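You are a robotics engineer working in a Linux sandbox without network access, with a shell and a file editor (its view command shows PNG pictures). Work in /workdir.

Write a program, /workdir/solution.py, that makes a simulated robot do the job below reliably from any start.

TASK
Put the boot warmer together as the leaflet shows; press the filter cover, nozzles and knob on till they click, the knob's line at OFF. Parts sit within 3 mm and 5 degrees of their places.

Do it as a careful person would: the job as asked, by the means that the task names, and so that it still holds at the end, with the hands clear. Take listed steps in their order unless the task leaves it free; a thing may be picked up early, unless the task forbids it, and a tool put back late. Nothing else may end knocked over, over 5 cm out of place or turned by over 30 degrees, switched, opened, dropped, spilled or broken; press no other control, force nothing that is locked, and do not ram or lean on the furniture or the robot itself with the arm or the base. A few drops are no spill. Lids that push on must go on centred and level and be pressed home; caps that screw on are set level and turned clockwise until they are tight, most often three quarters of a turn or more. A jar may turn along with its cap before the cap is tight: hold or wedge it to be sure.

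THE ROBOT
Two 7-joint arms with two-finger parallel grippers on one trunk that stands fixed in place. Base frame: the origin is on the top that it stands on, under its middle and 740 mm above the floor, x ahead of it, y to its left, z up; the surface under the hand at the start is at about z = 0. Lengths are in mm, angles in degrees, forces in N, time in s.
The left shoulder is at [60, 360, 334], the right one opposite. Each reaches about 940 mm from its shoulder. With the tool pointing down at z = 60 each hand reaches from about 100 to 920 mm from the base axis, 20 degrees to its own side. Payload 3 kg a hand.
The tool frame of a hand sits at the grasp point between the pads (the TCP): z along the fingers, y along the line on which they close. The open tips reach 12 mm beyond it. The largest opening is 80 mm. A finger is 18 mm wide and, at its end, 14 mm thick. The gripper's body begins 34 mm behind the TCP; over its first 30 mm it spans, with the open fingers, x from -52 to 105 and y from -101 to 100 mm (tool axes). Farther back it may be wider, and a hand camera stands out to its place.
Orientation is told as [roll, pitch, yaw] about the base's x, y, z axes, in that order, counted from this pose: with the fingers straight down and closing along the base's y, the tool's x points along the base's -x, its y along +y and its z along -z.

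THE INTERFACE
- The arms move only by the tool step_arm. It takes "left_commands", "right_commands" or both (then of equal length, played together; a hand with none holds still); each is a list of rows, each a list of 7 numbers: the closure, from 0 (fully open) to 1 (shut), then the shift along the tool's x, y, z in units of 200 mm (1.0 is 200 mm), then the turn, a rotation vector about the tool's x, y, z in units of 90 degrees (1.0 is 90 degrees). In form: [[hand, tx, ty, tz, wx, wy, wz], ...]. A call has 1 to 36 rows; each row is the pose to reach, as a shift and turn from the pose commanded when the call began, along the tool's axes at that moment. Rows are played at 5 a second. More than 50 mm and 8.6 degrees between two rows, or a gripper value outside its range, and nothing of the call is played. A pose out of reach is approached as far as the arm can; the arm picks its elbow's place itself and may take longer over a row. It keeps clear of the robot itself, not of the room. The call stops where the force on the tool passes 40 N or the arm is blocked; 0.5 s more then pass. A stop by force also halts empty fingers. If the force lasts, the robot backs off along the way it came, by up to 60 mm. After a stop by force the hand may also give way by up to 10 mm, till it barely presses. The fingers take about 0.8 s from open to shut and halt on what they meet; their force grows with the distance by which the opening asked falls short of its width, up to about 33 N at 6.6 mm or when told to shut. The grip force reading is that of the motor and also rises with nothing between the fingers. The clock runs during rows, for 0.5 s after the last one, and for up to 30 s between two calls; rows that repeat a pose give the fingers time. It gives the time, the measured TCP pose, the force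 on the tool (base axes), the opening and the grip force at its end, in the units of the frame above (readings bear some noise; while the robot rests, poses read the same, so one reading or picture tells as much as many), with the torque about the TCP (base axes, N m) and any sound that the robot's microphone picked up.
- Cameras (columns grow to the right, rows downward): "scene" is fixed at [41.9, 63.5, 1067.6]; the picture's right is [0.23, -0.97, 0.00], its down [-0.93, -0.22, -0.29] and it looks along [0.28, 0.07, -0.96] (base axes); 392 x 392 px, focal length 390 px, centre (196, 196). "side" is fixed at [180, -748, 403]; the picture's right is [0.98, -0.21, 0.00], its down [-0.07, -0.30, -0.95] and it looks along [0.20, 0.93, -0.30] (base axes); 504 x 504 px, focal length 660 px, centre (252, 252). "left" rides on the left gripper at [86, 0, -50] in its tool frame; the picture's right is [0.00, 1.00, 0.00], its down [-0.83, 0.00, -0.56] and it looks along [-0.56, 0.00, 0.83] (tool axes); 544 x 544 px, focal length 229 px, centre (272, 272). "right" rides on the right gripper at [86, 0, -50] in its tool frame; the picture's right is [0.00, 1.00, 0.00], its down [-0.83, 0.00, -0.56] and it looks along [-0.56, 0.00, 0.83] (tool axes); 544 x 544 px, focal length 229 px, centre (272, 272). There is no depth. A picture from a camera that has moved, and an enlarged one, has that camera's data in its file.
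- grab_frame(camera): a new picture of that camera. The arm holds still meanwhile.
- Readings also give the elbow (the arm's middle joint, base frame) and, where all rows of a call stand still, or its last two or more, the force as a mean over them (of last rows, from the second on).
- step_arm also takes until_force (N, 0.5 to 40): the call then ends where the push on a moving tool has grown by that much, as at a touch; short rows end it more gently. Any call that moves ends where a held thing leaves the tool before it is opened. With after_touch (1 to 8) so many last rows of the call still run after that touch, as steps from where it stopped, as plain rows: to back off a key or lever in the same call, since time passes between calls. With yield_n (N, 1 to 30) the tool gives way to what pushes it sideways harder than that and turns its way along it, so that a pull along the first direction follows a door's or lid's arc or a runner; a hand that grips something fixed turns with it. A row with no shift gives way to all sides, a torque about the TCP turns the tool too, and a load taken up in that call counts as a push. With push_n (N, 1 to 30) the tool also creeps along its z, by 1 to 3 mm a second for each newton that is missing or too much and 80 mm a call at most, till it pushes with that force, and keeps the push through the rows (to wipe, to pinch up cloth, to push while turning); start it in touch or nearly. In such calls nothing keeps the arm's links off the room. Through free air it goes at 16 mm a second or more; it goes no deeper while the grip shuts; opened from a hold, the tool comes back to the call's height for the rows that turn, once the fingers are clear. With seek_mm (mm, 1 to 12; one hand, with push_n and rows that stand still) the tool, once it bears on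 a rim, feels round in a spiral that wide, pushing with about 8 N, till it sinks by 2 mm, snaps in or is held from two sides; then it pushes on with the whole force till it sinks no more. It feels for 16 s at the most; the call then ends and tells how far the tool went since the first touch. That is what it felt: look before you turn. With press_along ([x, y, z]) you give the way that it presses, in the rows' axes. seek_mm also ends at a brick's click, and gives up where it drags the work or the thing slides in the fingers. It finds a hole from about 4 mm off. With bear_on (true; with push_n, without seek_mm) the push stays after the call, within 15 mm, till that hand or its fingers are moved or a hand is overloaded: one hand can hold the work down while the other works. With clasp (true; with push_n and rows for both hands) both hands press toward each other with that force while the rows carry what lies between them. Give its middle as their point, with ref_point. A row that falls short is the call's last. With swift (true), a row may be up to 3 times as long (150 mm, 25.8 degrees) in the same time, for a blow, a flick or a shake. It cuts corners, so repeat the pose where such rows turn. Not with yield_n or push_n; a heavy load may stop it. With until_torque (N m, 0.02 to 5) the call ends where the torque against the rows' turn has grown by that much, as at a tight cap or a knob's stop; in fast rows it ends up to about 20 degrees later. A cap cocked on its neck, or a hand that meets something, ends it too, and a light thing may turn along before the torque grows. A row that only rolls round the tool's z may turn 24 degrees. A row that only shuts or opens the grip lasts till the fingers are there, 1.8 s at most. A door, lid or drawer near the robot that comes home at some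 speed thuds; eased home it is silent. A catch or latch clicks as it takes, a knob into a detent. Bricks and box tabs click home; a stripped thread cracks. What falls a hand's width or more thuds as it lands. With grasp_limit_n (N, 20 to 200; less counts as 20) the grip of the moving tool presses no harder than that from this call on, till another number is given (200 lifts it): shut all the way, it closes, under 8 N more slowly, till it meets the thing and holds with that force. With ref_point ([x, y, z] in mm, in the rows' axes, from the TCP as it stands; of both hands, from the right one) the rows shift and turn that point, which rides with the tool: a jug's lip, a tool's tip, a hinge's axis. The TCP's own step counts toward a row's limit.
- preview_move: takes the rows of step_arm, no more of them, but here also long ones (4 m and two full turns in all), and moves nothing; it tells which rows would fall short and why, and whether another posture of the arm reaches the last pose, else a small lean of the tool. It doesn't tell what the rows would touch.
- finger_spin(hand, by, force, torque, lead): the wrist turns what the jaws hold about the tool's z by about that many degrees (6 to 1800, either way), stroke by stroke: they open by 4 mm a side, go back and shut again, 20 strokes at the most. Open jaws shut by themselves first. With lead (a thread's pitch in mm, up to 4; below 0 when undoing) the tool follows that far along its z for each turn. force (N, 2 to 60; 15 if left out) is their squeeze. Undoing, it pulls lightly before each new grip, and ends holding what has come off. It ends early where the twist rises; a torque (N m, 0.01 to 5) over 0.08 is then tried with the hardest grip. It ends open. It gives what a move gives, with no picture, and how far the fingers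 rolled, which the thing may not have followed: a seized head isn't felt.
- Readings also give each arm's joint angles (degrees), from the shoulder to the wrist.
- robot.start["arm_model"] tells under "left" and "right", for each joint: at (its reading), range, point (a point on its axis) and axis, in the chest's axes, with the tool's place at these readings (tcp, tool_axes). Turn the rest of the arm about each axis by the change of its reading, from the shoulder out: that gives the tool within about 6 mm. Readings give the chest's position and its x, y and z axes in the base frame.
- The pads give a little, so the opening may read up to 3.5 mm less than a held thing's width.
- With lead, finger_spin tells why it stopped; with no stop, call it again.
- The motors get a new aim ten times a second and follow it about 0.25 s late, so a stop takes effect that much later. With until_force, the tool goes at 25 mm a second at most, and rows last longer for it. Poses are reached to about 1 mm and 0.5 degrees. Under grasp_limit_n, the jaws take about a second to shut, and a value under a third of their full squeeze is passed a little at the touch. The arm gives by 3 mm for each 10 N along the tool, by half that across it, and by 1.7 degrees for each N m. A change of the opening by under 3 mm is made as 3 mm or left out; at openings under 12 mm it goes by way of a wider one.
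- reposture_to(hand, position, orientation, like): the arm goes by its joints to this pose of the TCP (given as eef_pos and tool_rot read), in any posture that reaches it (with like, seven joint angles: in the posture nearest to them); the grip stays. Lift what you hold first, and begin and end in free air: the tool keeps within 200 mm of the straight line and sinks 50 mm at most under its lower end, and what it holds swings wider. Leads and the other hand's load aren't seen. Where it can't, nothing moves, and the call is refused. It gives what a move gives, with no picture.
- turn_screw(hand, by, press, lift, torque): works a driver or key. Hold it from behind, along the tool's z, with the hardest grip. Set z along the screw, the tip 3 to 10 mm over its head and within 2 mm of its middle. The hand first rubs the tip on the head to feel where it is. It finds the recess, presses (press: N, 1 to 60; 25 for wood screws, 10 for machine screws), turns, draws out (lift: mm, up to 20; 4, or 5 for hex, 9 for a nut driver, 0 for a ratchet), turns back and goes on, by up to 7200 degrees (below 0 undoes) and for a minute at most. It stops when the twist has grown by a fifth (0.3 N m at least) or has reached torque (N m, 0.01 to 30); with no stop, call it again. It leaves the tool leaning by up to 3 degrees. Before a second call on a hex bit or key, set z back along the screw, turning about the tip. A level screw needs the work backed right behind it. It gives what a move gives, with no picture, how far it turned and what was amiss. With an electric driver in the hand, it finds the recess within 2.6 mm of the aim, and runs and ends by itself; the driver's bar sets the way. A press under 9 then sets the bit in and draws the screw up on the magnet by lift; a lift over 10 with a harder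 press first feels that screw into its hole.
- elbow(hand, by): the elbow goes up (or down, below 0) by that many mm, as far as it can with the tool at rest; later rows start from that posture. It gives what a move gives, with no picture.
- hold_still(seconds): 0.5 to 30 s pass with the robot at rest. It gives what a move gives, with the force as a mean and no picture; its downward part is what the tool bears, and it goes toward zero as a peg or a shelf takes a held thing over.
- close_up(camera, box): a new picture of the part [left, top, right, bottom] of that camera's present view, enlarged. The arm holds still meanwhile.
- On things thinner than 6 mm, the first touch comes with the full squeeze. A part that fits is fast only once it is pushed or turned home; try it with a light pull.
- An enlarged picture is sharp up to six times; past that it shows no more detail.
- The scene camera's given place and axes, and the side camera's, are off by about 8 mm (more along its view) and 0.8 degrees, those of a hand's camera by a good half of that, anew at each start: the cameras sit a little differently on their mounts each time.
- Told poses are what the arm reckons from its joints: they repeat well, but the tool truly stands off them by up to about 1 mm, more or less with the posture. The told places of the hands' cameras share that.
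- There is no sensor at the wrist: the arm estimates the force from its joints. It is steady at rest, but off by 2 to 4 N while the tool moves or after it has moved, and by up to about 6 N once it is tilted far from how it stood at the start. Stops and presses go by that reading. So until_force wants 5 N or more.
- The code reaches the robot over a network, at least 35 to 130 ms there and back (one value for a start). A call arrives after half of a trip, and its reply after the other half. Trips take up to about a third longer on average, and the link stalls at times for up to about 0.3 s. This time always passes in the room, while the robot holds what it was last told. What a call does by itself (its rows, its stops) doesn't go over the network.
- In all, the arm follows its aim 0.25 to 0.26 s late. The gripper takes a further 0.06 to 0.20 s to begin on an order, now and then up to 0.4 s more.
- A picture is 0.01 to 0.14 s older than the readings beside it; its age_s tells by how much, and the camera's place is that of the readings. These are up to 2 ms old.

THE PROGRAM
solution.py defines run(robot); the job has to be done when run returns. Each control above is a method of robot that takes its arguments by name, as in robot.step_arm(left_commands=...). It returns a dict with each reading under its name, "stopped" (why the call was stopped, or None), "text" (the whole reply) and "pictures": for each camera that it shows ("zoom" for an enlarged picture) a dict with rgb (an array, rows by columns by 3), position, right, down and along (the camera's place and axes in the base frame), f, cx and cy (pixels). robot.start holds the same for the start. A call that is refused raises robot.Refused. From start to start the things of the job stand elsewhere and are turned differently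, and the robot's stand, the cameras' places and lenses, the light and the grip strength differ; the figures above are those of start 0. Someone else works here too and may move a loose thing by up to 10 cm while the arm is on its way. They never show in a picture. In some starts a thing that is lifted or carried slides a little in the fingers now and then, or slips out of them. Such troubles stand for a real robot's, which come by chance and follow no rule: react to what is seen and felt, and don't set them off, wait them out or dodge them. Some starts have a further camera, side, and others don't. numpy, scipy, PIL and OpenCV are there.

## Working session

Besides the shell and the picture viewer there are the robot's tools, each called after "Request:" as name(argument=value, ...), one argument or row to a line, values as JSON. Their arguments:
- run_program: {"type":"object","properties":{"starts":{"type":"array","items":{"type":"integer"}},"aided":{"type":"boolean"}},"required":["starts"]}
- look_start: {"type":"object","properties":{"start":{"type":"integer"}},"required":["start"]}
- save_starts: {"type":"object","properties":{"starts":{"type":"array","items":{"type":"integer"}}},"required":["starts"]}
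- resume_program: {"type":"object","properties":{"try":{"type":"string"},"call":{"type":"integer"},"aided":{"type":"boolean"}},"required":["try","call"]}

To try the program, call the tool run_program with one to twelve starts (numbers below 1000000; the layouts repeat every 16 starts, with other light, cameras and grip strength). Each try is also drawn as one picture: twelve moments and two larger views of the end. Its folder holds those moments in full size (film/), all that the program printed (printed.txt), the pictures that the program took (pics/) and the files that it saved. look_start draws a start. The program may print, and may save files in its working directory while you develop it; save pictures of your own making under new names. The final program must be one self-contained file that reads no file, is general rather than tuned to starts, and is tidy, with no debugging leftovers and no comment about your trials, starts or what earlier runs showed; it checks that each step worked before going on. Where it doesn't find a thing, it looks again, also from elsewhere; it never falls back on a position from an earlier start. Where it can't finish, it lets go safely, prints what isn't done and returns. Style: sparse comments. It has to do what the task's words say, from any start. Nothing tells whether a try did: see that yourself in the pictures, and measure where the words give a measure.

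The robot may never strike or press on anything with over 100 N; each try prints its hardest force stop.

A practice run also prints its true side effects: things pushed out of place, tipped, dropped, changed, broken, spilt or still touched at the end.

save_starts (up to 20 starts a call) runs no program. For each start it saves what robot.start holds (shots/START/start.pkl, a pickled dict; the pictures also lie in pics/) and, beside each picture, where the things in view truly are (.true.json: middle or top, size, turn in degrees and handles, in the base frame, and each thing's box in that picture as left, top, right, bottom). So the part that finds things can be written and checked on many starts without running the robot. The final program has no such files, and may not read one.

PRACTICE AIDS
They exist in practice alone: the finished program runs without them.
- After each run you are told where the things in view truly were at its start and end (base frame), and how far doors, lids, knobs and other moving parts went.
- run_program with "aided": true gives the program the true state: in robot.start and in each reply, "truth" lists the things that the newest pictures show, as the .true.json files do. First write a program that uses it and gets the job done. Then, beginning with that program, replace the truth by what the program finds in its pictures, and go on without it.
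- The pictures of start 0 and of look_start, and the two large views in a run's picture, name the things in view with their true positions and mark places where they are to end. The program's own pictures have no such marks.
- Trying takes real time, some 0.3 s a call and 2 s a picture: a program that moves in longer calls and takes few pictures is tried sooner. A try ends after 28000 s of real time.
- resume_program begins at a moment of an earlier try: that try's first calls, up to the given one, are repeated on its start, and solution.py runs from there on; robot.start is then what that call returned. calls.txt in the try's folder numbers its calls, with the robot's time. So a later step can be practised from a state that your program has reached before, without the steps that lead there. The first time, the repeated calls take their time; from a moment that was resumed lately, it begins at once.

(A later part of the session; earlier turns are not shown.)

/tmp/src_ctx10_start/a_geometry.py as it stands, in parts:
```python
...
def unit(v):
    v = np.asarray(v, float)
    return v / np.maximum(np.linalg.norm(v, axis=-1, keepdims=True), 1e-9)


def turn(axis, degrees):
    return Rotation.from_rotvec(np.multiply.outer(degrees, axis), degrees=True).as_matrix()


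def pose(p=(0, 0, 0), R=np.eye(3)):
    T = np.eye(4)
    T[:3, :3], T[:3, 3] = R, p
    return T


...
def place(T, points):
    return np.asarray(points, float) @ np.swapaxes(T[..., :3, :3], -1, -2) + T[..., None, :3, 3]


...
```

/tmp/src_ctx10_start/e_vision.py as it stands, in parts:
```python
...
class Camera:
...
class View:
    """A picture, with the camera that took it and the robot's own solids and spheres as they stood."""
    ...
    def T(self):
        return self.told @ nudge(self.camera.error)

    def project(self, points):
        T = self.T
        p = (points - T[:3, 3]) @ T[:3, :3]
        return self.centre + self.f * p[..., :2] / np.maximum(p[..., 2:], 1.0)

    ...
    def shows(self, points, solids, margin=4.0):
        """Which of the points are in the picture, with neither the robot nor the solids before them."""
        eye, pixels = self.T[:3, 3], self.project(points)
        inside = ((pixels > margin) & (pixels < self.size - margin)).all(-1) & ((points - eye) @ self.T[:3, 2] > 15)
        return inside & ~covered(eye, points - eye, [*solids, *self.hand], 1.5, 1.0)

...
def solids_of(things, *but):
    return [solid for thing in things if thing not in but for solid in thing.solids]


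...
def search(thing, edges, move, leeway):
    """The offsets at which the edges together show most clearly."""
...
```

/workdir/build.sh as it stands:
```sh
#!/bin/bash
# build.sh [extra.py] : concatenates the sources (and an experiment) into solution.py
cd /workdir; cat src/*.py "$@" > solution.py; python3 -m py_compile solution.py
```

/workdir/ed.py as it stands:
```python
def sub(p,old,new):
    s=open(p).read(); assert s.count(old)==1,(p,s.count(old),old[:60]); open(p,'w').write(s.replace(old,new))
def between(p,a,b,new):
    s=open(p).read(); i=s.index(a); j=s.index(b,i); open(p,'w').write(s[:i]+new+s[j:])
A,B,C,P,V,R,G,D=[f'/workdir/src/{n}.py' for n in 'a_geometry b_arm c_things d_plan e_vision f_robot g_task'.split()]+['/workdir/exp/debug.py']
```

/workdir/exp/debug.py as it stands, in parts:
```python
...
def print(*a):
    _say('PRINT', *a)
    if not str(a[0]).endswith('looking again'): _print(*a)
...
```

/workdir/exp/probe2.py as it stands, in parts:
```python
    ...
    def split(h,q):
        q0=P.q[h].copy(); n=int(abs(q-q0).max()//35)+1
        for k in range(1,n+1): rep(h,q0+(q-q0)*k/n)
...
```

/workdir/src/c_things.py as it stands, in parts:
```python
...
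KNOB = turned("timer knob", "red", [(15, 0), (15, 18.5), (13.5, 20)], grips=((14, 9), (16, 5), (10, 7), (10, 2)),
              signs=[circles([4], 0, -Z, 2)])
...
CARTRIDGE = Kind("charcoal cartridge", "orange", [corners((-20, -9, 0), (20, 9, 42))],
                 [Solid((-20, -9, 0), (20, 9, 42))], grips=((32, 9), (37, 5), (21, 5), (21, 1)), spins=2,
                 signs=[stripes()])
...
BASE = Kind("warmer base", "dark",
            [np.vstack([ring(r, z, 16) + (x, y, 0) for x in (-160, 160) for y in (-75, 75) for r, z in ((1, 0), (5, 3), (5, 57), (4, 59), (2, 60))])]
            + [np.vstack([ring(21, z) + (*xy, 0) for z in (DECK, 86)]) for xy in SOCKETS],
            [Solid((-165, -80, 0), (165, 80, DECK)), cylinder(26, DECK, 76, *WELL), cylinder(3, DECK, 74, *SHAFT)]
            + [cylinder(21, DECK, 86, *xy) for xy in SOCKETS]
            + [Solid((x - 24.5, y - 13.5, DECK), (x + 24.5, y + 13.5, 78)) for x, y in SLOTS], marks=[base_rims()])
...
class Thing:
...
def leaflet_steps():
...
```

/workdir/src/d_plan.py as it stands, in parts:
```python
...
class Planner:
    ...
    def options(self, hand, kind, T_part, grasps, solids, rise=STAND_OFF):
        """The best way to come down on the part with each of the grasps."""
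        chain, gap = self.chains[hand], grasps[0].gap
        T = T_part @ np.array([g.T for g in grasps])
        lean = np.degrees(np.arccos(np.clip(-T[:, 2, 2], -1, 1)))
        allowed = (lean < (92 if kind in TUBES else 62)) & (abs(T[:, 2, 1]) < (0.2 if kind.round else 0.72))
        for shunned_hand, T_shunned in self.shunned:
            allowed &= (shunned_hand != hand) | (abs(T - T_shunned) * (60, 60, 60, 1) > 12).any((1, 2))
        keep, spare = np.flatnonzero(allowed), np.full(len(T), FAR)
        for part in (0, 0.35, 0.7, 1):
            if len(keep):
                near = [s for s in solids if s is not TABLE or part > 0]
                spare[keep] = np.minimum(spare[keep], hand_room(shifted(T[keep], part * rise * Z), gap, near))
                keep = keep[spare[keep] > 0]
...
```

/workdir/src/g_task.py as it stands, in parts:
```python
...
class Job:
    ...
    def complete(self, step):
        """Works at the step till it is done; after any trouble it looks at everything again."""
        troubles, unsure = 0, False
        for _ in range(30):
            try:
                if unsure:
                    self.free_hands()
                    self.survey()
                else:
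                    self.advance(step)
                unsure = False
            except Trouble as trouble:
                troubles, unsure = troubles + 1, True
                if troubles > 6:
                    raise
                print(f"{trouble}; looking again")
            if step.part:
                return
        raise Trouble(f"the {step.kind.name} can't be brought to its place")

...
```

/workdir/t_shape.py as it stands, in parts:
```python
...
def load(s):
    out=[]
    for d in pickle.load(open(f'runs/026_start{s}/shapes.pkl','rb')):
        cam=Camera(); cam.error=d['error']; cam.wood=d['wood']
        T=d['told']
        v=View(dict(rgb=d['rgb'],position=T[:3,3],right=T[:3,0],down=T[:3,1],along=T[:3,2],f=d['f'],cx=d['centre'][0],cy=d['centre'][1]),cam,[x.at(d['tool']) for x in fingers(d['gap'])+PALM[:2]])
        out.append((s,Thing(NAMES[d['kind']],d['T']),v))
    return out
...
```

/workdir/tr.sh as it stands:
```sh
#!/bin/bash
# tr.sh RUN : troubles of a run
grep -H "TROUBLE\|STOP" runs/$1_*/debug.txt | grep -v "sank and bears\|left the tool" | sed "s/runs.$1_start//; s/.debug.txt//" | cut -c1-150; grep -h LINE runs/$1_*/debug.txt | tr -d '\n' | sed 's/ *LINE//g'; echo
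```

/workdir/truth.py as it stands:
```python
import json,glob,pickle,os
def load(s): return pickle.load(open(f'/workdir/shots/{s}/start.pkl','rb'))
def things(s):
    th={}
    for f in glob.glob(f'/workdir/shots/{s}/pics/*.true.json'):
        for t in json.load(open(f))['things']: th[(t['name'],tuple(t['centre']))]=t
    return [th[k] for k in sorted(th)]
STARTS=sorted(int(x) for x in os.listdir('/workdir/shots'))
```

Request:
run_program(
  starts=[72,80,81,82,83,85,76,78],
)

```text
start 72: the program ran to its end; ended at 676 s after 484 calls; force stops 0; side effects: none; picture: runs/043_start72/film.png
truly, at the start (base frame, mm): warmer base middle [408.0, 124.0, 43.0], turned -91.0 degrees; long tube middle [266.0, 344.0, 80.0], turned 48.0 degrees; long tube middle [233.0, 189.0, 80.0], turned -94.0 degrees; short tube middle [282.0, 483.0, 50.0], turned -100.0 degrees; short tube middle [253.0, 411.0, 50.0], turned -118.0 degrees; charcoal cartridge middle [540.0, 437.0, 21.0], turned -158.0 degrees; charcoal cartridge middle [199.0, 272.0, 21.0], turned 19.0 degrees; air filter middle [125.0, 171.0, 12.0], turned 59.0 degrees; nozzle middle [225.0, -126.0, 21.0], turned 140.0 degrees; nozzle middle [271.0, -209.0, 21.0], turned -73.0 degrees; nozzle middle [362.0, -103.0, 21.0], turned -44.0 degrees; nozzle middle [404.0, -250.0, 21.0], turned -137.0 degrees; filter cover middle [219.0, 49.0, 14.0], turned 131.0 degrees; timer knob middle [175.0, -59.0, 10.0], turned 175.0 degrees; peg board middle [378.0, 380.0, 18.0], turned -90.0 degrees; leaflet middle [609.0, 112.0, 133.0], turned -89.0 degrees
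truly, at the end (base frame, mm): warmer base middle [408.0, 124.0, 43.0], turned -91.0 degrees; long tube middle [450.0, 168.0, 142.0], turned 47.0 degrees; long tube middle [452.0, 258.0, 142.0], turned -127.0 degrees; short tube middle [448.0, 78.0, 112.0], turned -161.0 degrees; short tube middle [446.0, -12.0, 112.0], turned 135.0 degrees; charcoal cartridge middle [369.0, 197.0, 83.0], turned 89.0 degrees; charcoal cartridge middle [365.0, 52.0, 83.0], turned 89.0 degrees; air filter middle [367.0, 125.0, 74.0], turned -42.0 degrees; nozzle middle [450.0, 168.0, 229.0], turned -176.0 degrees; nozzle middle [448.0, 78.0, 169.0], turned -44.0 degrees; nozzle middle [452.0, 258.0, 229.0], turned -77.0 degrees; nozzle middle [446.0, -12.0, 169.0], turned -109.0 degrees; filter cover middle [367.0, 125.0, 76.0], turned 144.0 degrees; timer knob middle [364.0, -7.0, 73.0], turned -93.0 degrees

start 80: the program ran to its end; ended at 663 s after 503 calls; force stops 1, the hardest at 42 N; side effects: none; picture: runs/043_start80/film.png
truly, at the start (base frame, mm): warmer base middle [363.0, 135.0, 43.0], turned -88.0 degrees; long tube middle [215.0, 473.0, 80.0], turned -74.0 degrees; long tube middle [380.0, 480.0, 80.0], turned -34.0 degrees; short tube middle [467.0, 420.0, 50.0], turned -5.0 degrees; short tube middle [485.0, 74.0, 50.0], turned 74.0 degrees; charcoal cartridge middle [233.0, 304.0, 21.0], turned 122.0 degrees; charcoal cartridge middle [275.0, 390.0, 21.0], turned -83.0 degrees; air filter middle [169.0, 231.0, 12.0], turned 66.0 degrees; nozzle middle [355.0, -102.0, 21.0], turned 13.0 degrees; nozzle middle [339.0, -199.0, 21.0], turned 8.0 degrees; nozzle middle [429.0, -97.0, 21.0], turned -107.0 degrees; nozzle middle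 [460.0, -220.0, 21.0], turned 50.0 degrees; filter cover middle [188.0, 93.0, 14.0], turned 146.0 degrees; timer knob middle [282.0, -69.0, 10.0], turned -32.0 degrees; leaflet middle [617.0, 115.0, 133.0], turned -90.0 degrees; peg board middle [378.0, 380.0, 18.0], turned -90.0 degrees
truly, at the end (base frame, mm): warmer base middle [362.0, 135.0, 43.0], turned -88.0 degrees; long tube middle [402.0, 181.0, 142.0], turned -132.0 degrees; long tube middle [400.0, 271.0, 142.0], turned -47.0 degrees; short tube middle [407.0, 1.0, 112.0], turned -63.0 degrees; short tube middle [404.0, 91.0, 112.0], turned 166.0 degrees; charcoal cartridge middle [323.0, 61.0, 83.0], turned 92.0 degrees; charcoal cartridge middle [319.0, 205.0, 83.0], turned -88.0 degrees; air filter middle [321.0, 134.0, 74.0], turned 25.0 degrees; nozzle middle [400.0, 271.0, 229.0], turned 75.0 degrees; nozzle middle [407.0, 1.0, 169.0], turned 24.0 degrees; nozzle middle [402.0, 181.0, 229.0], turned -91.0 degrees; nozzle middle [404.0, 91.0, 169.0], turned 52.0 degrees; filter cover middle [321.0, 133.0, 76.0], turned 163.0 degrees; timer knob middle [325.0, 1.0, 73.0], turned -87.0 degrees

start 81: the program ran to its end; ended at 779 s after 551 calls; force stops 0; side effects: none; picture: runs/043_start81/film.png
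truly, at the start (base frame, mm): warmer base middle [360.0, 115.0, 43.0], turned -90.0 degrees; long tube middle [272.0, 324.0, 80.0], turned -13.0 degrees; long tube middle [481.0, 304.0, 80.0], turned 168.0 degrees; short tube middle [379.0, 412.0, 66.0], turned -72.0 degrees; short tube middle [205.0, 487.0, 50.0], turned -143.0 degrees; charcoal cartridge middle [198.0, 390.0, 21.0], turned 131.0 degrees; charcoal cartridge middle [183.0, 137.0, 21.0], turned 87.0 degrees; air filter middle [118.0, -72.0, 12.0], turned 73.0 degrees; nozzle middle [325.0, -112.0, 21.0], turned -95.0 degrees; nozzle middle [376.0, -192.0, 21.0], turned 12.0 degrees; nozzle middle [455.0, -124.0, 21.0], turned 165.0 degrees; nozzle middle [489.0, -208.0, 21.0], turned -115.0 degrees; filter cover middle [225.0, -58.0, 14.0], turned -85.0 degrees; timer knob middle [247.0, -145.0, 10.0], turned -57.0 degrees; leaflet middle [625.0, 110.0, 133.0], turned -90.0 degrees; peg board middle [378.0, 387.0, 18.0], turned -88.0 degrees
truly, at the end (base frame, mm): warmer base middle [357.0, 116.0, 43.0], turned -90.0 degrees; long tube middle [397.0, 161.0, 142.0], turned -72.0 degrees; long tube middle [397.0, 251.0, 142.0], turned 168.0 degrees; short tube middle [397.0, 71.0, 112.0], turned -116.0 degrees; short tube middle [398.0, -19.0, 112.0], turned -159.0 degrees; charcoal cartridge middle [316.0, 45.0, 83.0], turned -90.0 degrees; charcoal cartridge middle [315.0, 187.0, 83.0], turned 90.0 degrees; air filter middle [316.0, 116.0, 74.0], turned 145.0 degrees; nozzle middle [397.0, 251.0, 229.0], turned -155.0 degrees; nozzle middle [397.0, 71.0, 169.0], turned -18.0 degrees; nozzle middle [397.0, 161.0, 229.0], turned 150.0 degrees; nozzle middle [398.0, -19.0, 169.0], turned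 -77.0 degrees; filter cover middle [315.0, 116.0, 76.0], turned 3.0 degrees; timer knob middle [315.0, -16.0, 73.0], turned -92.0 degrees

start 82: the program ran to its end; ended at 732 s after 506 calls; force stops 0; side effects: none; picture: runs/043_start82/film.png
truly, at the start (base frame, mm): warmer base middle [359.0, 215.0, 43.0], turned -90.0 degrees; long tube middle [478.0, 468.0, 80.0], turned -31.0 degrees; long tube middle [277.0, 420.0, 80.0], turned -14.0 degrees; short tube middle [479.0, 279.0, 50.0], turned -77.0 degrees; short tube middle [184.0, 357.0, 50.0], turned 84.0 degrees; charcoal cartridge middle [208.0, 452.0, 21.0], turned 48.0 degrees; charcoal cartridge middle [547.0, 500.0, 21.0], turned -6.0 degrees; air filter middle [88.0, 101.0, 12.0], turned -6.0 degrees; nozzle middle [293.0, -6.0, 21.0], turned -153.0 degrees; nozzle middle [339.0, -107.0, 21.0], turned -94.0 degrees; nozzle middle [475.0, -31.0, 21.0], turned 148.0 degrees; nozzle middle [504.0, -130.0, 21.0], turned -45.0 degrees; filter cover middle [164.0, 224.0, 14.0], turned -177.0 degrees; timer knob middle [242.0, -81.0, 10.0], turned 125.0 degrees; leaflet middle [624.0, 208.0, 133.0], turned -90.0 degrees; peg board middle [378.0, 480.0, 18.0], turned -90.0 degrees
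truly, at the end (base frame, mm): warmer base middle [359.0, 215.0, 43.0], turned -90.0 degrees; long tube middle [400.0, 350.0, 142.0], turned -60.0 degrees; long tube middle [400.0, 260.0, 142.0], turned 1.0 degrees; short tube middle [400.0, 170.0, 112.0], turned -107.0 degrees; short tube middle [400.0, 80.0, 112.0], turned 54.0 degrees; charcoal cartridge middle [318.0, 143.0, 83.0], turned -90.0 degrees; charcoal cartridge middle [317.0, 286.0, 83.0], turned -90.0 degrees; air filter middle [317.0, 215.0, 74.0], turned 31.0 degrees; nozzle middle [400.0, 350.0, 229.0], turned -107.0 degrees; nozzle middle [400.0, 80.0, 169.0], turned -79.0 degrees; nozzle middle [400.0, 260.0, 229.0], turned 134.0 degrees; nozzle middle [400.0, 170.0, 169.0], turned -45.0 degrees; filter cover middle [318.0, 215.0, 76.0], turned 152.0 degrees; timer knob middle [318.0, 83.0, 73.0], turned -90.0 degrees

start 83: the program ran to its end; ended at 738 s after 541 calls; force stops 0; side effects: none; picture: runs/043_start83/film.png
truly, at the start (base frame, mm): warmer base middle [328.0, 132.0, 43.0], turned -91.0 degrees; long tube middle [181.0, 377.0, 80.0], turned 56.0 degrees; long tube middle [254.0, 335.0, 80.0], turned -124.0 degrees; short tube middle [342.0, 489.0, 50.0], turned 127.0 degrees; short tube middle [132.0, 211.0, 50.0], turned 145.0 degrees; charcoal cartridge middle [164.0, 452.0, 21.0], turned 43.0 degrees; charcoal cartridge middle [456.0, 255.0, 21.0], turned -136.0 degrees; air filter middle [157.0, 114.0, 12.0], turned -87.0 degrees; nozzle middle [363.0, -141.0, 21.0], turned -65.0 degrees; nozzle middle [217.0, -211.0, 21.0], turned -65.0 degrees; nozzle middle [476.0, -140.0, 21.0], turned 162.0 degrees; nozzle middle [375.0, -246.0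, 21.0], turned -168.0 degrees; filter cover middle [164.0, -28.0, 14.0], turned 155.0 degrees; timer knob middle [290.0, -90.0, 10.0], turned 82.0 degrees; leaflet middle [617.0, 115.0, 133.0], turned -90.0 degrees; peg board middle [378.0, 380.0, 18.0], turned -90.0 degrees
truly, at the end (base frame, mm): warmer base middle [328.0, 132.0, 43.0], turned -91.0 degrees; long tube middle [369.0, 177.0, 142.0], turned 10.0 degrees; long tube middle [370.0, 267.0, 142.0], turned -124.0 degrees; short tube middle [368.0, 87.0, 112.0], turned 83.0 degrees; short tube middle [368.0, -3.0, 112.0], turned 100.0 degrees; charcoal cartridge middle [287.0, 61.0, 83.0], turned -90.0 degrees; charcoal cartridge middle [288.0, 204.0, 83.0], turned 90.0 degrees; air filter middle [286.0, 133.0, 74.0], turned -66.0 degrees; nozzle middle [368.0, 87.0, 169.0], turned -66.0 degrees; nozzle middle [369.0, 177.0, 229.0], turned -21.0 degrees; nozzle middle [368.0, -3.0, 169.0], turned 176.0 degrees; nozzle middle [370.0, 267.0, 229.0], turned -139.0 degrees; filter cover middle [287.0, 132.0, 76.0], turned 162.0 degrees; timer knob middle [285.0, 0.0, 73.0], turned -91.0 degrees

start 85: the simulator could not run this start; take another

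start 76: the program ran to its end; ended at 611 s after 445 calls; force stops 0; side effects: none; picture: runs/043_start76/film.png
truly, at the start (base frame, mm): warmer base middle [339.0, 54.0, 43.0], turned -84.0 degrees; long tube middle [387.0, 348.0, 96.0], turned 105.0 degrees; long tube middle [202.0, 351.0, 80.0], turned 75.0 degrees; short tube middle [445.0, 388.0, 50.0], turned 114.0 degrees; short tube middle [75.0, 208.0, 50.0], turned -45.0 degrees; charcoal cartridge middle [293.0, 430.0, 21.0], turned 2.0 degrees; charcoal cartridge middle [128.0, 180.0, 21.0], turned 102.0 degrees; air filter middle [107.0, 95.0, 12.0], turned 28.0 degrees; nozzle middle [201.0, -237.0, 21.0], turned 37.0 degrees; nozzle middle [279.0, -254.0, 21.0], turned -66.0 degrees; nozzle middle [365.0, -198.0, 21.0], turned -68.0 degrees; nozzle middle [458.0, -184.0, 21.0], turned -150.0 degrees; filter cover middle [150.0, -20.0, 14.0], turned 121.0 degrees; timer knob middle [133.0, -137.0, 10.0], turned -151.0 degrees; peg board middle [334.0, 341.0, 18.0], turned -91.0 degrees; leaflet middle [559.0, 128.0, 133.0], turned -87.0 degrees
truly, at the end (base frame, mm): warmer base middle [338.0, 55.0, 43.0], turned -84.0 degrees; long tube middle [365.0, 193.0, 142.0], turned 111.0 degrees; long tube middle [374.0, 103.0, 142.0], turned -10.0 degrees; short tube middle [383.0, 14.0, 112.0], turned 74.0 degrees; short tube middle [392.0, -76.0, 112.0], turned -38.0 degrees; charcoal cartridge middle [304.0, -21.0, 83.0], turned -84.0 degrees; charcoal cartridge middle [290.0, 122.0, 83.0], turned 96.0 degrees; air filter middle [297.0, 51.0, 74.0], turned 96.0 degrees; nozzle middle [383.0, 14.0, 169.0], turned 117.0 degrees; nozzle middle [392.0, -76.0, 169.0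], turned -60.0 degrees; nozzle middle [365.0, 193.0, 229.0], turned -77.0 degrees; nozzle middle [374.0, 103.0, 229.0], turned -175.0 degrees; filter cover middle [297.0, 51.0, 76.0], turned 112.0 degrees; timer knob middle [310.0, -81.0, 73.0], turned -84.0 degrees

start 78: the program ran to its end; ended at 619 s after 443 calls; force stops 0; side effects: none; picture: runs/043_start78/film.png
truly, at the start (base frame, mm): warmer base middle [399.0, 107.0, 43.0], turned -93.0 degrees; long tube middle [233.0, 411.0, 80.0], turned -46.0 degrees; long tube middle [467.0, 470.0, 80.0], turned -120.0 degrees; short tube middle [178.0, 289.0, 50.0], turned 5.0 degrees; short tube middle [291.0, 488.0, 50.0], turned -83.0 degrees; charcoal cartridge middle [193.0, 97.0, 21.0], turned -3.0 degrees; charcoal cartridge middle [481.0, 346.0, 21.0], turned -160.0 degrees; air filter middle [189.0, 171.0, 12.0], turned 164.0 degrees; nozzle middle [194.0, -77.0, 21.0], turned -54.0 degrees; nozzle middle [290.0, -224.0, 21.0], turned -42.0 degrees; nozzle middle [467.0, -128.0, 21.0], turned 142.0 degrees; nozzle middle [551.0, -203.0, 21.0], turned 112.0 degrees; filter cover middle [178.0, 27.0, 14.0], turned -179.0 degrees; timer knob middle [324.0, -150.0, 10.0], turned 177.0 degrees; leaflet middle [617.0, 115.0, 133.0], turned -90.0 degrees; peg board middle [378.0, 380.0, 18.0], turned -90.0 degrees
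truly, at the end (base frame, mm): warmer base middle [400.0, 106.0, 43.0], turned -92.0 degrees; long tube middle [442.0, 149.0, 142.0], turned -138.0 degrees; long tube middle [445.0, 239.0, 142.0], turned -154.0 degrees; short tube middle [434.0, -30.0, 112.0], turned 32.0 degrees; short tube middle [438.0, 59.0, 112.0], turned -145.0 degrees; charcoal cartridge middle [362.0, 180.0, 83.0], turned -92.0 degrees; charcoal cartridge middle [356.0, 37.0, 83.0], turned 88.0 degrees; air filter middle [357.0, 108.0, 74.0], turned 156.0 degrees; nozzle middle [442.0, 149.0, 229.0], turned 18.0 degrees; nozzle middle [438.0, 59.0, 169.0], turned -21.0 degrees; nozzle middle [445.0, 239.0, 229.0], turned -100.0 degrees; nozzle middle [434.0, -30.0, 169.0], turned 139.0 degrees; filter cover middle [358.0, 108.0, 76.0], turned 179.0 degrees; timer knob middle [352.0, -24.0, 73.0], turned -91.0 degrees
```

```bash
cd /workdir; ./tr.sh 043; grep -n -B6 -A8 "STOP" runs/043_start80/debug.txt | cut -c1-220; echo; for f in $(grep -l "slipped" runs/0{3[3-8],4[23]}_*/debug.txt); do python3 - "$f" <<'EOF'
import sys,re
L=open(sys.argv[1]).read().split('\n')
for i,l in enumerate(L):
    if l.startswith('TROUBLE') and 'slipped' in l:
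        n=int(re.search(r'#(\d+)',l).group(1))
        j=max(k for k in range(i) if 'grasp_limit_n' in L[k]); m=int(re.search(r'#(\d+)',L[j]).group(1))
        print(sys.argv[1].split('/')[1], l[8:60], 'calls after grip', n-m)
EOF
done
```

```text
80:TROUBLE #170 the timer knob seems to have been moved
80:  #495 t650.4 step r  [396.2 277.  262.2] F [0.3 0.3 4.6] gap 6.9 0.0 STOP stopped in row 11 (right hand): the force on the tool passed its limit a
81:TROUBLE #387 the nozzle seems to have been moved
83:TROUBLE #91 the filter cover seems to have been moved
 1.0 0.3 1.5 1.8 1.3 0.0 0.4
49-    @100 settle_base warmer base -> [361.7 134.6   0. ] by [ 0.1 -0.   0. ] [ 0.   0.  -0.3] [0.71, 263.0]
50-  #101 t129.0 step r  [321.6 133.1 114.6] F [ 1.3 -0.5  0.9] gap 58.4 34.4   
51-    @103 settle_held filter cover -> [321.6 132.9  94.8] by [-0.1 -0.2  0.2] [ 0. -0.  0.] 0.98
52-    @103 settle_base warmer base -> [362.  134.6   0. ] by [0.3 0.1 0. ] [ 0.   0.  -0.1] [0.56, 318.0]
53-  #104 t130.6 step r  [321.8 133.8 109.9] F [ 2.3 -1.5  0.5] gap 58.4 34.9   
54-  #105 t132.6 step r {'until_force': 8} [322.3 134.1  95.5] F [ 1.4 -2.2  2.1] gap 58.4 34.7 touch  
55:  #106 t135.0 step r {'push_n': 10, 'seek_mm': 3} [321.6 133.7  83.9] F [ 0.9 -2.3  3.1] gap 58.4 35.1 STOP stopped in row 9 (right hand): it sank and bears again, or is held from two sides; the commanded pose is now 
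56-  #107 t137.4 step r {'push_n': 29} [321.5 133.9  82.6] F [ -6.2 -14.2  29.5] gap 58.4 35.6  HEARD snap 
57-  #108 t139.2 step r  [321.4 133.7  82.5] F [ 0.4 -1.9  0.9] gap 73.4 0.0   
58-  #109 t140.7 step r  [321.8 134.  123.4] F [ 1.4 -1.   0.9] gap 73.4 0.0   
59-== #109 charcoal cartridge charcoal cartridge [275.9 390.3  21. ] FIT right tilt 0 z 44 cost 10 2 s
60-  #110 t144.8 step r  [321.8 134.1 123.3] F [ 1.4 -1.2  0.7] gap 31.6 0.0   
61-  #114 t150.6 step r  [276.8 390.   98.9] F [ 0.1 -0.7  0.5] gap 31.6 0.0   
62-    @115 settle_base warmer base -> [361.7 134.6   0. ] by [0. 0. 0.] [ 0.  0. -0.] [1.0, 1.0]
63-    @115 settle charcoal cartridge -> [233.7 304.    0. ] by [-0.6  0.3  0. ] [0.  0.  2.3] [0.8, 70.0]
--
324-    @449 settle_base warmer base -> [360.7 134.5   0. ] by [-2.  -0.1  0. ] [0. 0. 0.] [0.65, 851.0]
325-  #450 t586.5 step r  [402.  180.5 256.9] F [ 0.1 -0.9  0.4] gap 42.8 35.1   
326-    @452 settle_held nozzle -> [402.2 180.4 231.8] by [0.2 0.1 0.2] [ 0.   0.1 -0. ] 0.99
327-    @452 settle long tube -> [399.5 181.3  62. ] by [-1.8  0.6  0. ] [0. 0. 0.] [0.76, 112.0]
328-  #453 t588.1 step r  [398.9 181.3 250.8] F [-0.2 -1.2  1.4] gap 42.8 34.7   
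329-  #454 t589.5 step r {'until_force': 8} [400.  181.6 248. ] F [-0.5 -0.4 -0.2] gap 42.8 34.9 touch  
330:  #455 t592.4 step r {'push_n': 10, 'seek_mm': 3} [399.8 181.2 238.7] F [ 0.9 -0.8  1. ] gap 42.8 35.5 STOP stopped in row 9 (right hand): it sank and bears again, or is held from two sides; the commanded pose is now
331-  #456 t594.8 step r {'push_n': 29} [401.5 182.8 233.3] F [ 0.1 -3.5 29.6] gap 42.8 34.4  HEARD snap 
332-  #457 t597.5 step r  [401.5 182.6 233.3] F [ 0.  -0.4  1.4] gap 57.8 0.1   
333-  #458 t598.8 step r  [399.5 181.9 259.7] F [ 0.9 -1.7  0. ] gap 57.8 0.0   
334-== #458 nozzle nozzle [ 356.  -102.2   21. ] FIT right tilt 0 z 26 cost 4 0 s
335-  #459 t600.4 step r  [399.5 181.9 259.6] F [ 0.9 -1.9  0.1] gap 57.8 0.0   
336-  #464 t607.4 step r  [ 356.6 -102.3   80.7] F [ 0.9 -0.9  1.5] gap 57.8 0.1   
337-    @465 settle_base warmer base -> [359.8 138.1   0. ] by [-0.9  3.7  0. ] [0.  0.  0.1] [0.45, 247.0]
338-    @465 settle nozzle -> [ 355.2 -101.5    0. ] by [-0.7  0.7  0. ] [0. 0. 0.] [0.9, 94.0]
--
348-  #479 t624.3 step r  [398.9 271.5 255.8] F [ 0.2 -0.9 -0.4] gap 42.8 35.4   
349-    @481 settle_held nozzle -> [399.5 271.2 231.3] by [ 0.4 -0.4  0.3] [ 0.  0. -0.] 0.98
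350-    @481 settle long tube -> [397.7 271.2  62. ] by [-1.   0.4  0. ] [0. 0. 0.] [0.91, 112.0]
351-  #482 t625.9 step r  [397.8 271.4 251. ] F [ 1.  -1.1 -1.1] gap 42.8 35.2   
352-  #483 t627.0 step r  [396.3 271.2 248.4] F [ 1.2 -1.6 -0.7] gap 42.8 35.1   
353-  #484 t628.3 step r {'until_force': 8} [397.4 271.7 247.8] F [ 0.5 -1.1  0.6] gap 42.8 35.2 touch  
354:  #485 t634.6 step r {'push_n': 10, 'seek_mm': 3} [395.7 272.8 238.1] F [-0.7 -1.7  1.2] gap 42.8 34.9 STOP stopped in row 9 (right hand): it sank and bears again, or is held from two sides; the commanded pose is now
355-  #486 t637.0 step r {'push_n': 29} [397.  274.9 236.1] F [-2.1 -2.4 27.3] gap 42.8 35.0   
356-    @487 settle_held nozzle -> [401.7 273.4 212. ] by [ 3.3 -1.4  0.4] [-4.3 -8.1 -0.2] 0.83
357-  #488 t639.1 step r  [397.  274.8 236.1] F [-0.5 -1.   1.9] gap 57.8 0.1   
358-  #489 t640.5 step r  [395.7 272.8 260.7] F [ 0.2 -0.7  0.3] gap 57.8 0.1   
359-    stays nozzle [ 0.1 -0.5  3.3] [0.61, 100.0] in hand 4.0
360-  #491 t642.2 step r  [396.  273.  263.5] F [ 0.1 -1.2  5.1] gap 7.3 1.5   
361-  #492 t643.3 step r  [393.3 272.9 272.6] F [-0.7  0.1  0.5] gap 6.9 0.2   
362-  #493 t645.3 step r {'until_force': 8} [394.6 273.9 263.8] F [ 0.1 -1.1  1.7] gap 6.9 0.1 touch  
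363-  #494 t647.6 step r {'push_n': 29} [395.8 275.6 262.5] F [-0.3 -2.8 29. ] gap 7.0 0.7   
364:  #495 t650.4 step r  [396.2 277.  262.2] F [0.3 0.3 4.6] gap 6.9 0.0 STOP stopped in row 11 (right hand): the force on the tool passed its limit at 42 N (the readings are from after th HEARD snap 
365-  #496 t651.5 step r  [396.2 277.  262.2] F [0.2 0.3 4.5] gap 6.9 0.0   
366-  #497 t652.9 step r  [396.7 276.6 296.6] F [ 0.8 -1.7  0.4] gap 6.9 0.0   

034_start33 #159 the long tube has slipped out of the hand calls after grip 1
034_start39 #178 the charcoal cartridge has slipped out of the h calls after grip 3
035_start39 #140 the charcoal cartridge has slipped out of the h calls after grip 1
035_start39 #355 the long tube has slipped out of the hand calls after grip 1
035_start42 #405 the short tube has slipped out of the hand calls after grip 1
035_start54 #324 the short tube has slipped out of the hand calls after grip 1
037_start59 #218 the charcoal cartridge has slipped out of the h calls after grip 1
037_start62 #402 the long tube has slipped out of the hand calls after grip 1
037_start63 #164 the charcoal cartridge has slipped out of the h calls after grip 3
038_start3 #76 the charcoal cartridge has slipped out of the ha calls after grip 4
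038_start3 #86 the timer knob has slipped out of the hand calls after grip 1
038_start3 #213 the short tube has slipped out of the hand calls after grip 1
042_start68 #230 the timer knob has slipped out of the hand calls after grip 5
042_start68 #410 the timer knob has slipped out of the hand calls after grip 1
042_start72 #461 the nozzle has slipped out of the hand calls after grip 6
```

```bash
cd /workdir && export OMP_NUM_THREADS=1 && cat dev.py && sed -i 's/(0.2 if kind.round else 0.72)/(0.45 if kind.round else 0.72)/' src/d_plan.py && ./build.sh exp/debug.py && python3 t_deck2.py runs/042_start72/p536.pkl 24
```

```text
import glob,sys,time
from truth import *
exec(compile(''.join(open(f).read() for f in sorted(glob.glob('/workdir/src/*.py'))),'src','exec'))
np.set_printoptions(precision=1,suppress=True,linewidth=200)
RED_GEAR = turned('small gear', 'red', [(16, 0), (16, 10), (6, 20)]); YELLOW_GEAR = turned('large gear', 'yellow', [(24, 0), (24, 10)], [(7, 10), (7, 46)])
NAMES={k.name:k for k in (FILTER,COVER,KNOB,NOZZLE,LONG_TUBE,SHORT_TUBE,CARTRIDGE,BASE,BOARD,LEAFLET,RED_GEAR,YELLOW_GEAR)}
def true_things(s):
    out=[]; seen=[]
    for ss in STARTS:
        if ss%16!=s%16: continue
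        for t in things(ss):
            if t['name'] not in NAMES or any(n==t['name'] and np.linalg.norm(np.subtract(c,t['centre']))<9 for n,c in seen): continue
            seen.append((t['name'],t['centre']))
            k=NAMES[t['name']]; c=np.array(t['centre']); R=turn(Z,t['yaw'])
            if t['tilt']==90: R=R@turn(Y,90); T=pose(c-R@k.middle,R)
            elif k is LEAFLET: T=pose([*(c-R@[0,96,0])[:2],0],R)
            elif k is BASE: T=pose([*(c-R@[0,1.5,0])[:2],0],R)
            else: T=pose([*c[:2],t['foot_top_z'][0]],R)
            out.append(Thing(k,T))
    return out
l (4, 2) w40 leans -42,49 end 101 c28 | r (22.5, 9) w44 leans -23,37 end 30 c16 | UP
0 [ 4. 65.] 52 NONE 28 s
90 [-68.  -2.] 173 NONE 9 s
90 [86. 16.] 150 NONE 9 s
170 [-88.  20.] 110 NONE 23 s
0 [-153.  -34.] 152 r (22.5, 9) w44 leans 15,15 end 0 c9 | UP 9 s
90 [-132.  -35.] 95 l (22.5, 9) w44 leans 60,-30 end 0 c17 | UP 5 s
90 [-121.  -43.] 102 l (7, 5) w40 leans 45,45 end 90 c57 | r (22.5, 9) w44 leans -15,45 end 30 c23 | UP 40 s
170 [80. 14.] 150 NONE 21 s
0 [59.  0.] 28 NONE 24 s
90 [ 2. 41.] 106 NONE 8 s
90 [83.  4.] 54 NONE 7 s
170 [-93.  70.] 93 NONE 20 s
0 [-2. 68.] 103 NONE 24 s
90 [85.  4.] 40 NONE 8 s
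90 [-144.  -45.] 63 r (24.5, 4.5) w44 leans 33,33 end 90 c51 | r (22.5, 9) w44 leans 30,-30 end 30 c14 | UP 36 s
170 [-107.    1.] 52 l (7, 5) w40 leans -38,45 end 90 c33 | l (22.5, 9) w44 leans -15,54 end 21 c12 | UP 17 s
0 [-141.  -47.] 69 r (22.5, 9) w44 leans -0,-0 end 0 c6 | UP 6 s
90 [-114.  -16.] 122 l (7, 5) w40 leans 45,45 end 90 c46 | l (22.5, 9) w44 leans -15,54 end 21 c11 | UP 41 s
90 [-120.   -5.] 33 NONE 8 s
170 [-148.  -63.] 167 r (22.5, 9) w44 leans 35,-25 end 110 c15 | r (22.5, 9) w44 leans -15,45 end 30 c23 | UP 13 s
0 [-138.  -16.] 22 r (22.5, 9) w44 leans 30,30 end 0 c15 | UP 12 s
90 [-135.  -64.] 76 r (22.5, 9) w44 leans -27,37 end 30 c23 | UP 3 s
90 [-141.  -62.] 29 r (22.5, 9) w44 leans -47,33 end 12 c22 | UP 4 s
170 [-89.  40.] 100 NONE 22 s
```

```bash
cd /workdir && ls runs/042_start71/film | head -20; ls runs/042_start71/pics | tail -5; grep -h "which_way_up" runs/042_start7[137]/debug.txt | cut -c1-200; cat t_face.py; cat tile.py; for s in 71 73 77; do ls runs/042_start$s/pics/*right*.png runs/042_start$s/pics/*left*.png | sort | tail -3; done
```

```text
00_0s.png
01_32s.png
02_55s.png
03_97s.png
04_138s.png
05_176s.png
06_248s.png
07_308s.png
08_423s.png
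09_583s.png
10_647s.png
11_727s.png
549_left.png
551_zoom.json
551_zoom.png
552_left.json
552_left.png
    @66 which_way_up long tube -> [244.7 383.7  32. ] by [0. 0. 0.] [0. 0. 0.] 
    @77 which_way_up short tube -> [274.5 538.9  16. ] by [100.   -1.8   0. ] [  3.3 180.    0. ] 
    @66 which_way_up short tube -> [289.3 318.7  16. ] by [88.1 47.3  0. ] [-85.1 158.6   0. ] 
from rp import *
import glob
def face(view,T,side,s=4):
    xs=np.arange(-20,20,1/s)*(-side); zs=np.arange(42,0,-1/s)
    pts=np.stack(np.meshgrid(xs,zs),-1); P=np.stack([pts[...,0],0*pts[...,0]+9*side,pts[...,1]],-1)
    return sample(view.rgb,view.project(place(T,P)))
if __name__=='__main__':
  ims=[]
  for f in sorted(glob.glob('runs/03[3-7]_*/v*_settle_cart.pkl')):
    name,th,a,k=loadp(f); view=a[0][0]
    if view.f<500: continue
    settle(th,a[0],a[1]); eye=place(np.linalg.inv(th.T),view.T[:3,3])[0]-(0,0,21)
    c=unit(eye)[1]
    if abs(c)>0.4:
        im=np.ascontiguousarray(face(view,th.T,int(np.sign(c)),3)[...,::-1]); cv2.putText(im,f[5:8]+'_'+f.split('start')[1][:2]+f.split('/')[2][:4]+('+' if c>0 else '-'),(0,10),0,.38,(255,255,255)); ims.append(im)
  print(len(ims)); ims=ims[:40]
  while len(ims)%10: ims.append(0*ims[0])
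  cv2.imwrite('/tmp/t3.png',np.vstack([np.hstack(ims[i:i+10]) for i in range(0,len(ims),10)]))
import sys,cv2,numpy as np
# tile.py out cols size files...
out,cols,size=sys.argv[1],int(sys.argv[2]),int(sys.argv[3])
ims=[]
for f in sys.argv[4:]:
    im=cv2.imread(f)
    h,w=im.shape[:2]; s=size/max(h,w)
    im=cv2.resize(im,(int(round(w*s)),int(round(h*s))),interpolation=cv2.INTER_AREA if s<1 else cv2.INTER_CUBIC)
    c=np.zeros((size,size,3),np.uint8); c[:im.shape[0],:im.shape[1]]=im
    cv2.putText(c,f.split('/')[-1][:-4],(4,14),0,0.45,(0,255,255),1)
    ims.append(c)
while len(ims)%cols: ims.append(np.zeros_like(ims[0]))
cv2.imwrite(out,np.vstack([np.hstack(ims[i:i+cols]) for i in range(0,len(ims),cols)]))
runs/042_start71/pics/536_left.png
runs/042_start71/pics/549_left.png
runs/042_start71/pics/552_left.png
runs/042_start73/pics/621_left.png
runs/042_start73/pics/634_left.png
runs/042_start73/pics/637_left.png
runs/042_start77/pics/539_right.png
runs/042_start77/pics/554_right.png
runs/042_start77/pics/557_right.png
```

```bash
cd /workdir && python3 tile.py /tmp/a.png 3 520 runs/042_start71/pics/536_left.png runs/042_start73/pics/621_left.png runs/042_start77/pics/539_right.png runs/042_start71/pics/549_left.png runs/042_start73/pics/634_left.png runs/042_start77/pics/554_right.png
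```

```text
(no output)
```

View /tmp/a.png

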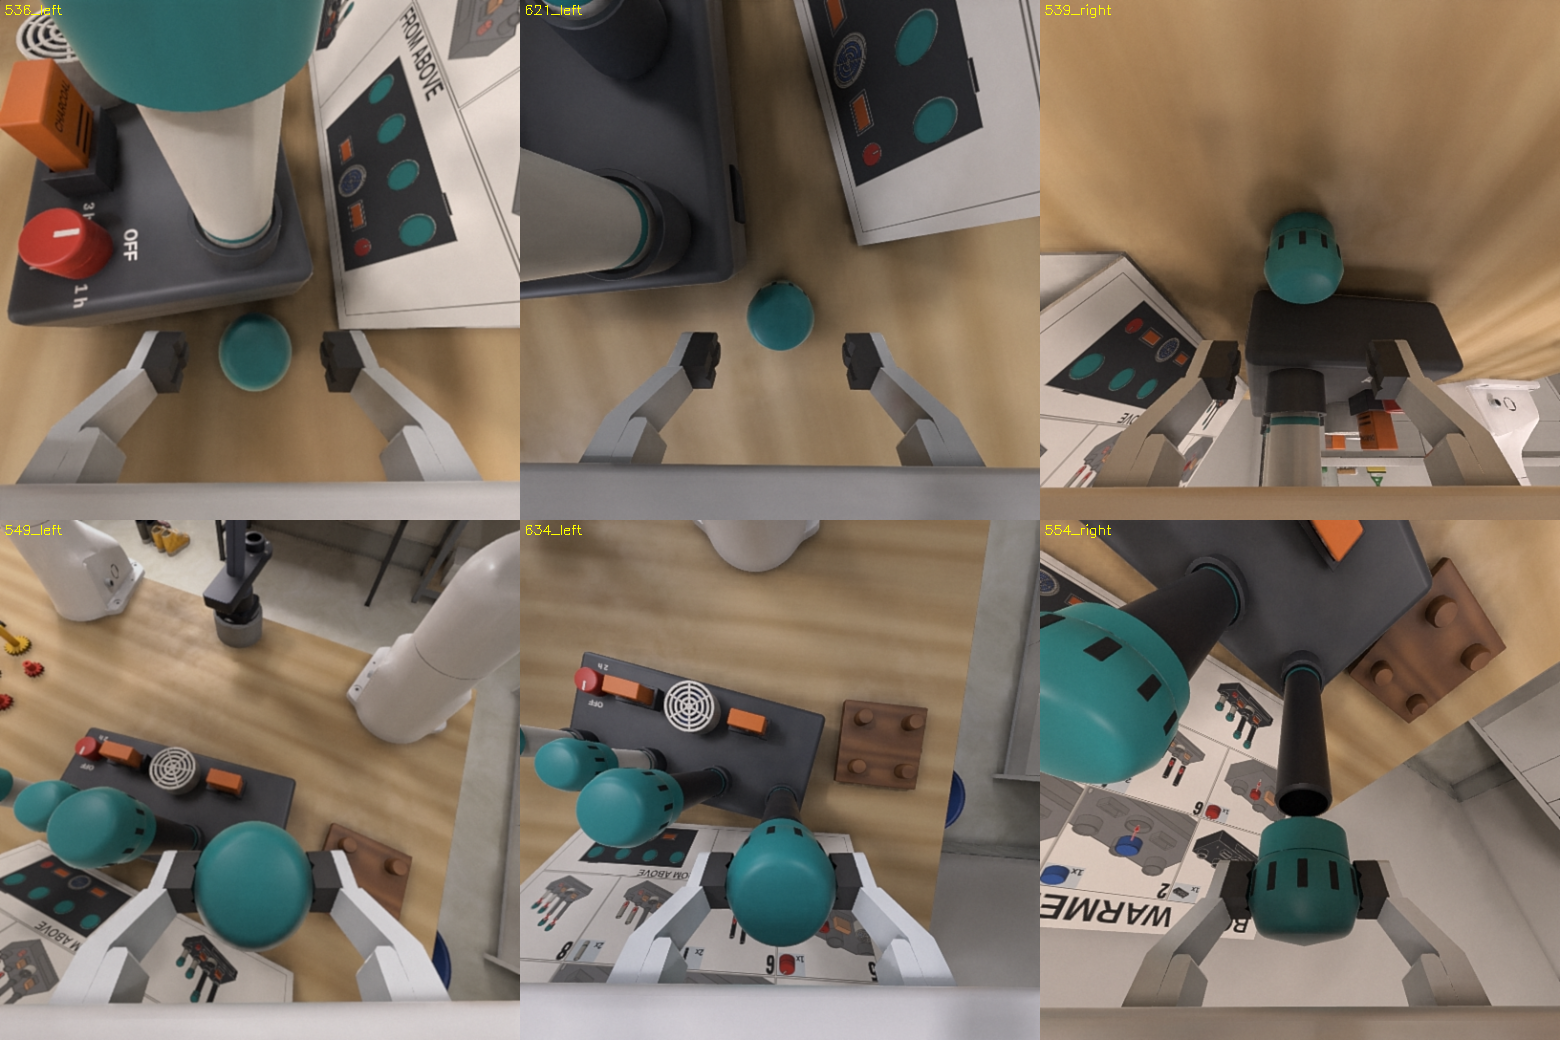

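```bash
cd /workdir && ls runs/042_start71 | grep -v -E "^(v|p)[0-9]" ; cat runs/042_start71/pics/551_zoom.json; echo; cat runs/042_start71/printed.txt | head; ls runs/042_start71/pics | wc -l; du -sh runs; df -h /workdir | tail -1
```

```text
calls.txt
debug.txt
film
film.png
pics
printed.txt
solution.py
stock052.pkl
{"position": [405.7, 224.0, 355.8], "right": [-0.4206, 0.9072, 0.0006], "down": [0.8616, 0.3997, -0.313], "along": [-0.2842, -0.1312, -0.9498], "f": 817.2, "cx": 289.5, "cy": -93.5, "age_s": 0.043}
278
8.1G	runs
/dev/vda        252G  9.8G   72G  13% /
```

```bash
cd /workdir && export OMP_NUM_THREADS=1 && cat > t_end.py <<'EOF'
# t_end.py out  RUNDIR:x:y:yaw ...   crops of the tubes' feet, the cartridges and the knob from the last pictures
from dev import *
import json,os
rows=[]
for arg in sys.argv[2:]:
    d,x,y,yaw=arg.split(':'); R=turn(Z,float(yaw)); base=Thing(BASE,pose(np.array([float(x),float(y),0])-R@[0,1.5,0],R))
    steps=leaflet_steps(); parts=[Thing(s.kind,base.T@s.seat) for s in steps]
    files=[f for f in sorted(glob.glob(f'runs/{d}/pics/*.json'),key=lambda f:int(os.path.basename(f).split('_')[0])) if 'scene' not in f and 'side' not in f and 'true' not in f][-24:]
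    views=[]
    for f in files:
        j=json.load(open(f)); j['rgb']=cv2.imread(f[:-5]+'.png'); views.append(View(j,Camera()))
    row=[]
    for part in parts[2:9]:
        h={CARTRIDGE:28,KNOB:20}.get(part.kind,28); c=place(part.T,[0,0,h])[0]; best=[]
        for v in views:
            eye=v.T[:3,3]; way=unit(eye-c); side=unit(way*(1,1,0))
            facing=abs(way@part.T[:3,1]) if part.kind is CARTRIDGE else way[2] if part.kind is KNOB else np.hypot(*way[:2])
            pts=c+(18*side if part.kind is not KNOB else 0)+np.array([[0,0,0],[0,0,6],[0,0,-3]])
            px=v.project(c[None])[0]; depth=(c-eye)@v.T[:3,2]
            if v.shows(pts,solids_of(parts,part),25).all() and (px[1]-v.centre[1])/v.f<0.3: best.append((facing*min(v.f,700)/depth,v,px,32*v.f/depth))
        best=sorted(best,key=lambda b:-b[0])[:1]
        for _,v,px,r in best:
            up=unit(v.project((c+5*Z)[None])[0]-px); s=r/100; M=np.array([[-up[1]*s,-up[0]*s,0],[up[0]*s,-up[1]*s,0]]); M[:,2]=px-M[:,:2]@(100,100)
            im=cv2.warpAffine(v.rgb,M,(200,200),flags=cv2.INTER_CUBIC|cv2.WARP_INVERSE_MAP); row.append(np.uint8(255*(im/255)**0.75))
        if not best: row.append(np.zeros((200,200,3),np.uint8))
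    im=np.ascontiguousarray(np.hstack(row)); cv2.putText(im,d,(2,12),0,.45,(0,255,255)); rows.append(im)
cv2.imwrite(sys.argv[1],np.vstack(rows))
EOF
python3 t_end.py /tmp/a.png 042_start71:395:89:-81 042_start73:395:307:-100 042_start77:394:111:-98 042_start68:371:233:-91
```

```text
(no output)
```

View /tmp/a.png

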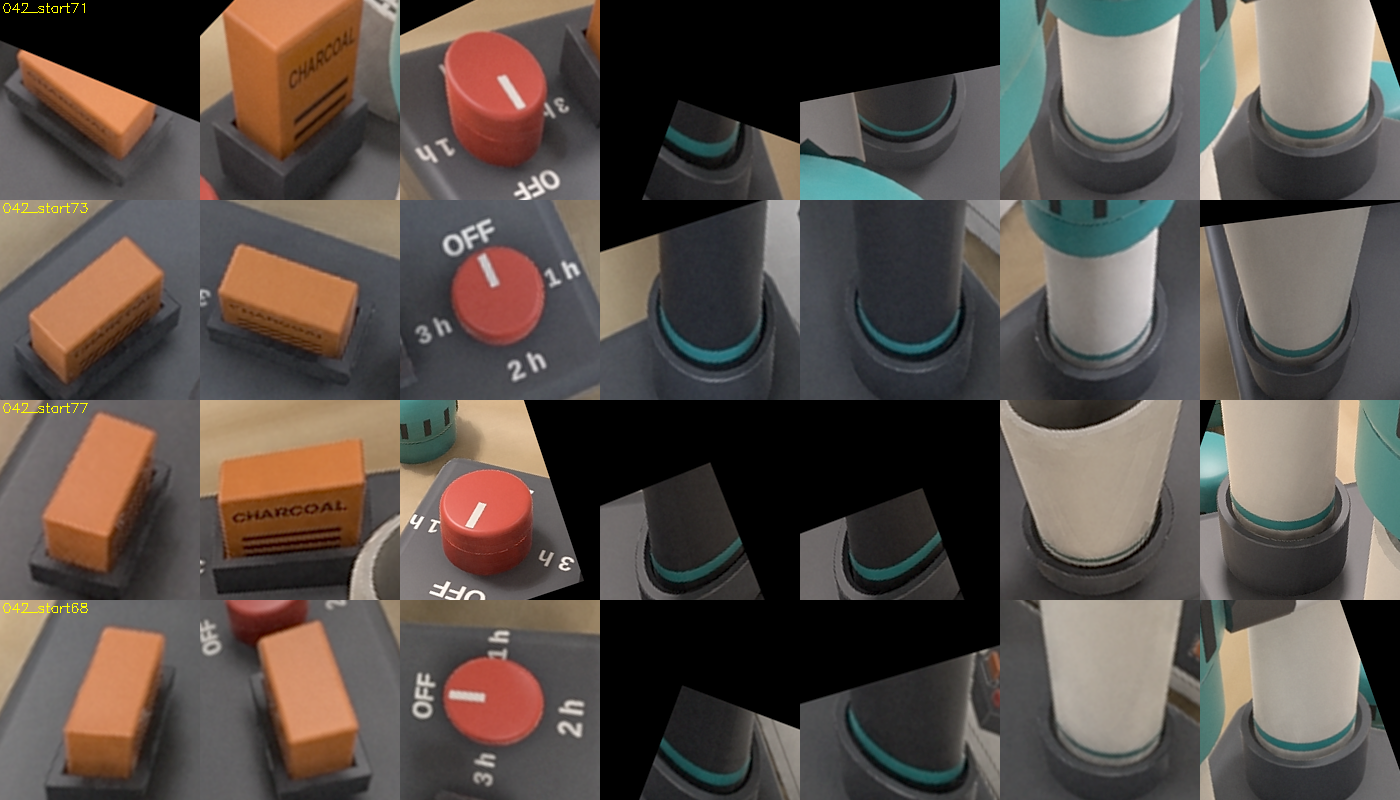

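```bash
cd /workdir && cat > /tmp/e3.py <<'EOF'
from ed import *
sub(G, '''            except Trouble as trouble:
                troubles, unsure''', '''            except (Trouble, ValueError) as trouble:
                troubles, unsure''')
sub(G, '''            except Trouble as trouble:
                print(f"the hands are not''', '''            except (Trouble, ValueError) as trouble:
                print(f"the hands are not''')
sub(G, '''        except Trouble as trouble:
            print(f"stopped''', '''        except Exception as trouble:
            print(f"stopped''')
EOF
PYTHONPATH=/workdir python3 /tmp/e3.py && ./build.sh exp/debug.py && rm -rf runs/02[3-9]_* runs/03[0-2]_*; du -sh runs
```

```text
6.6G	runs
```

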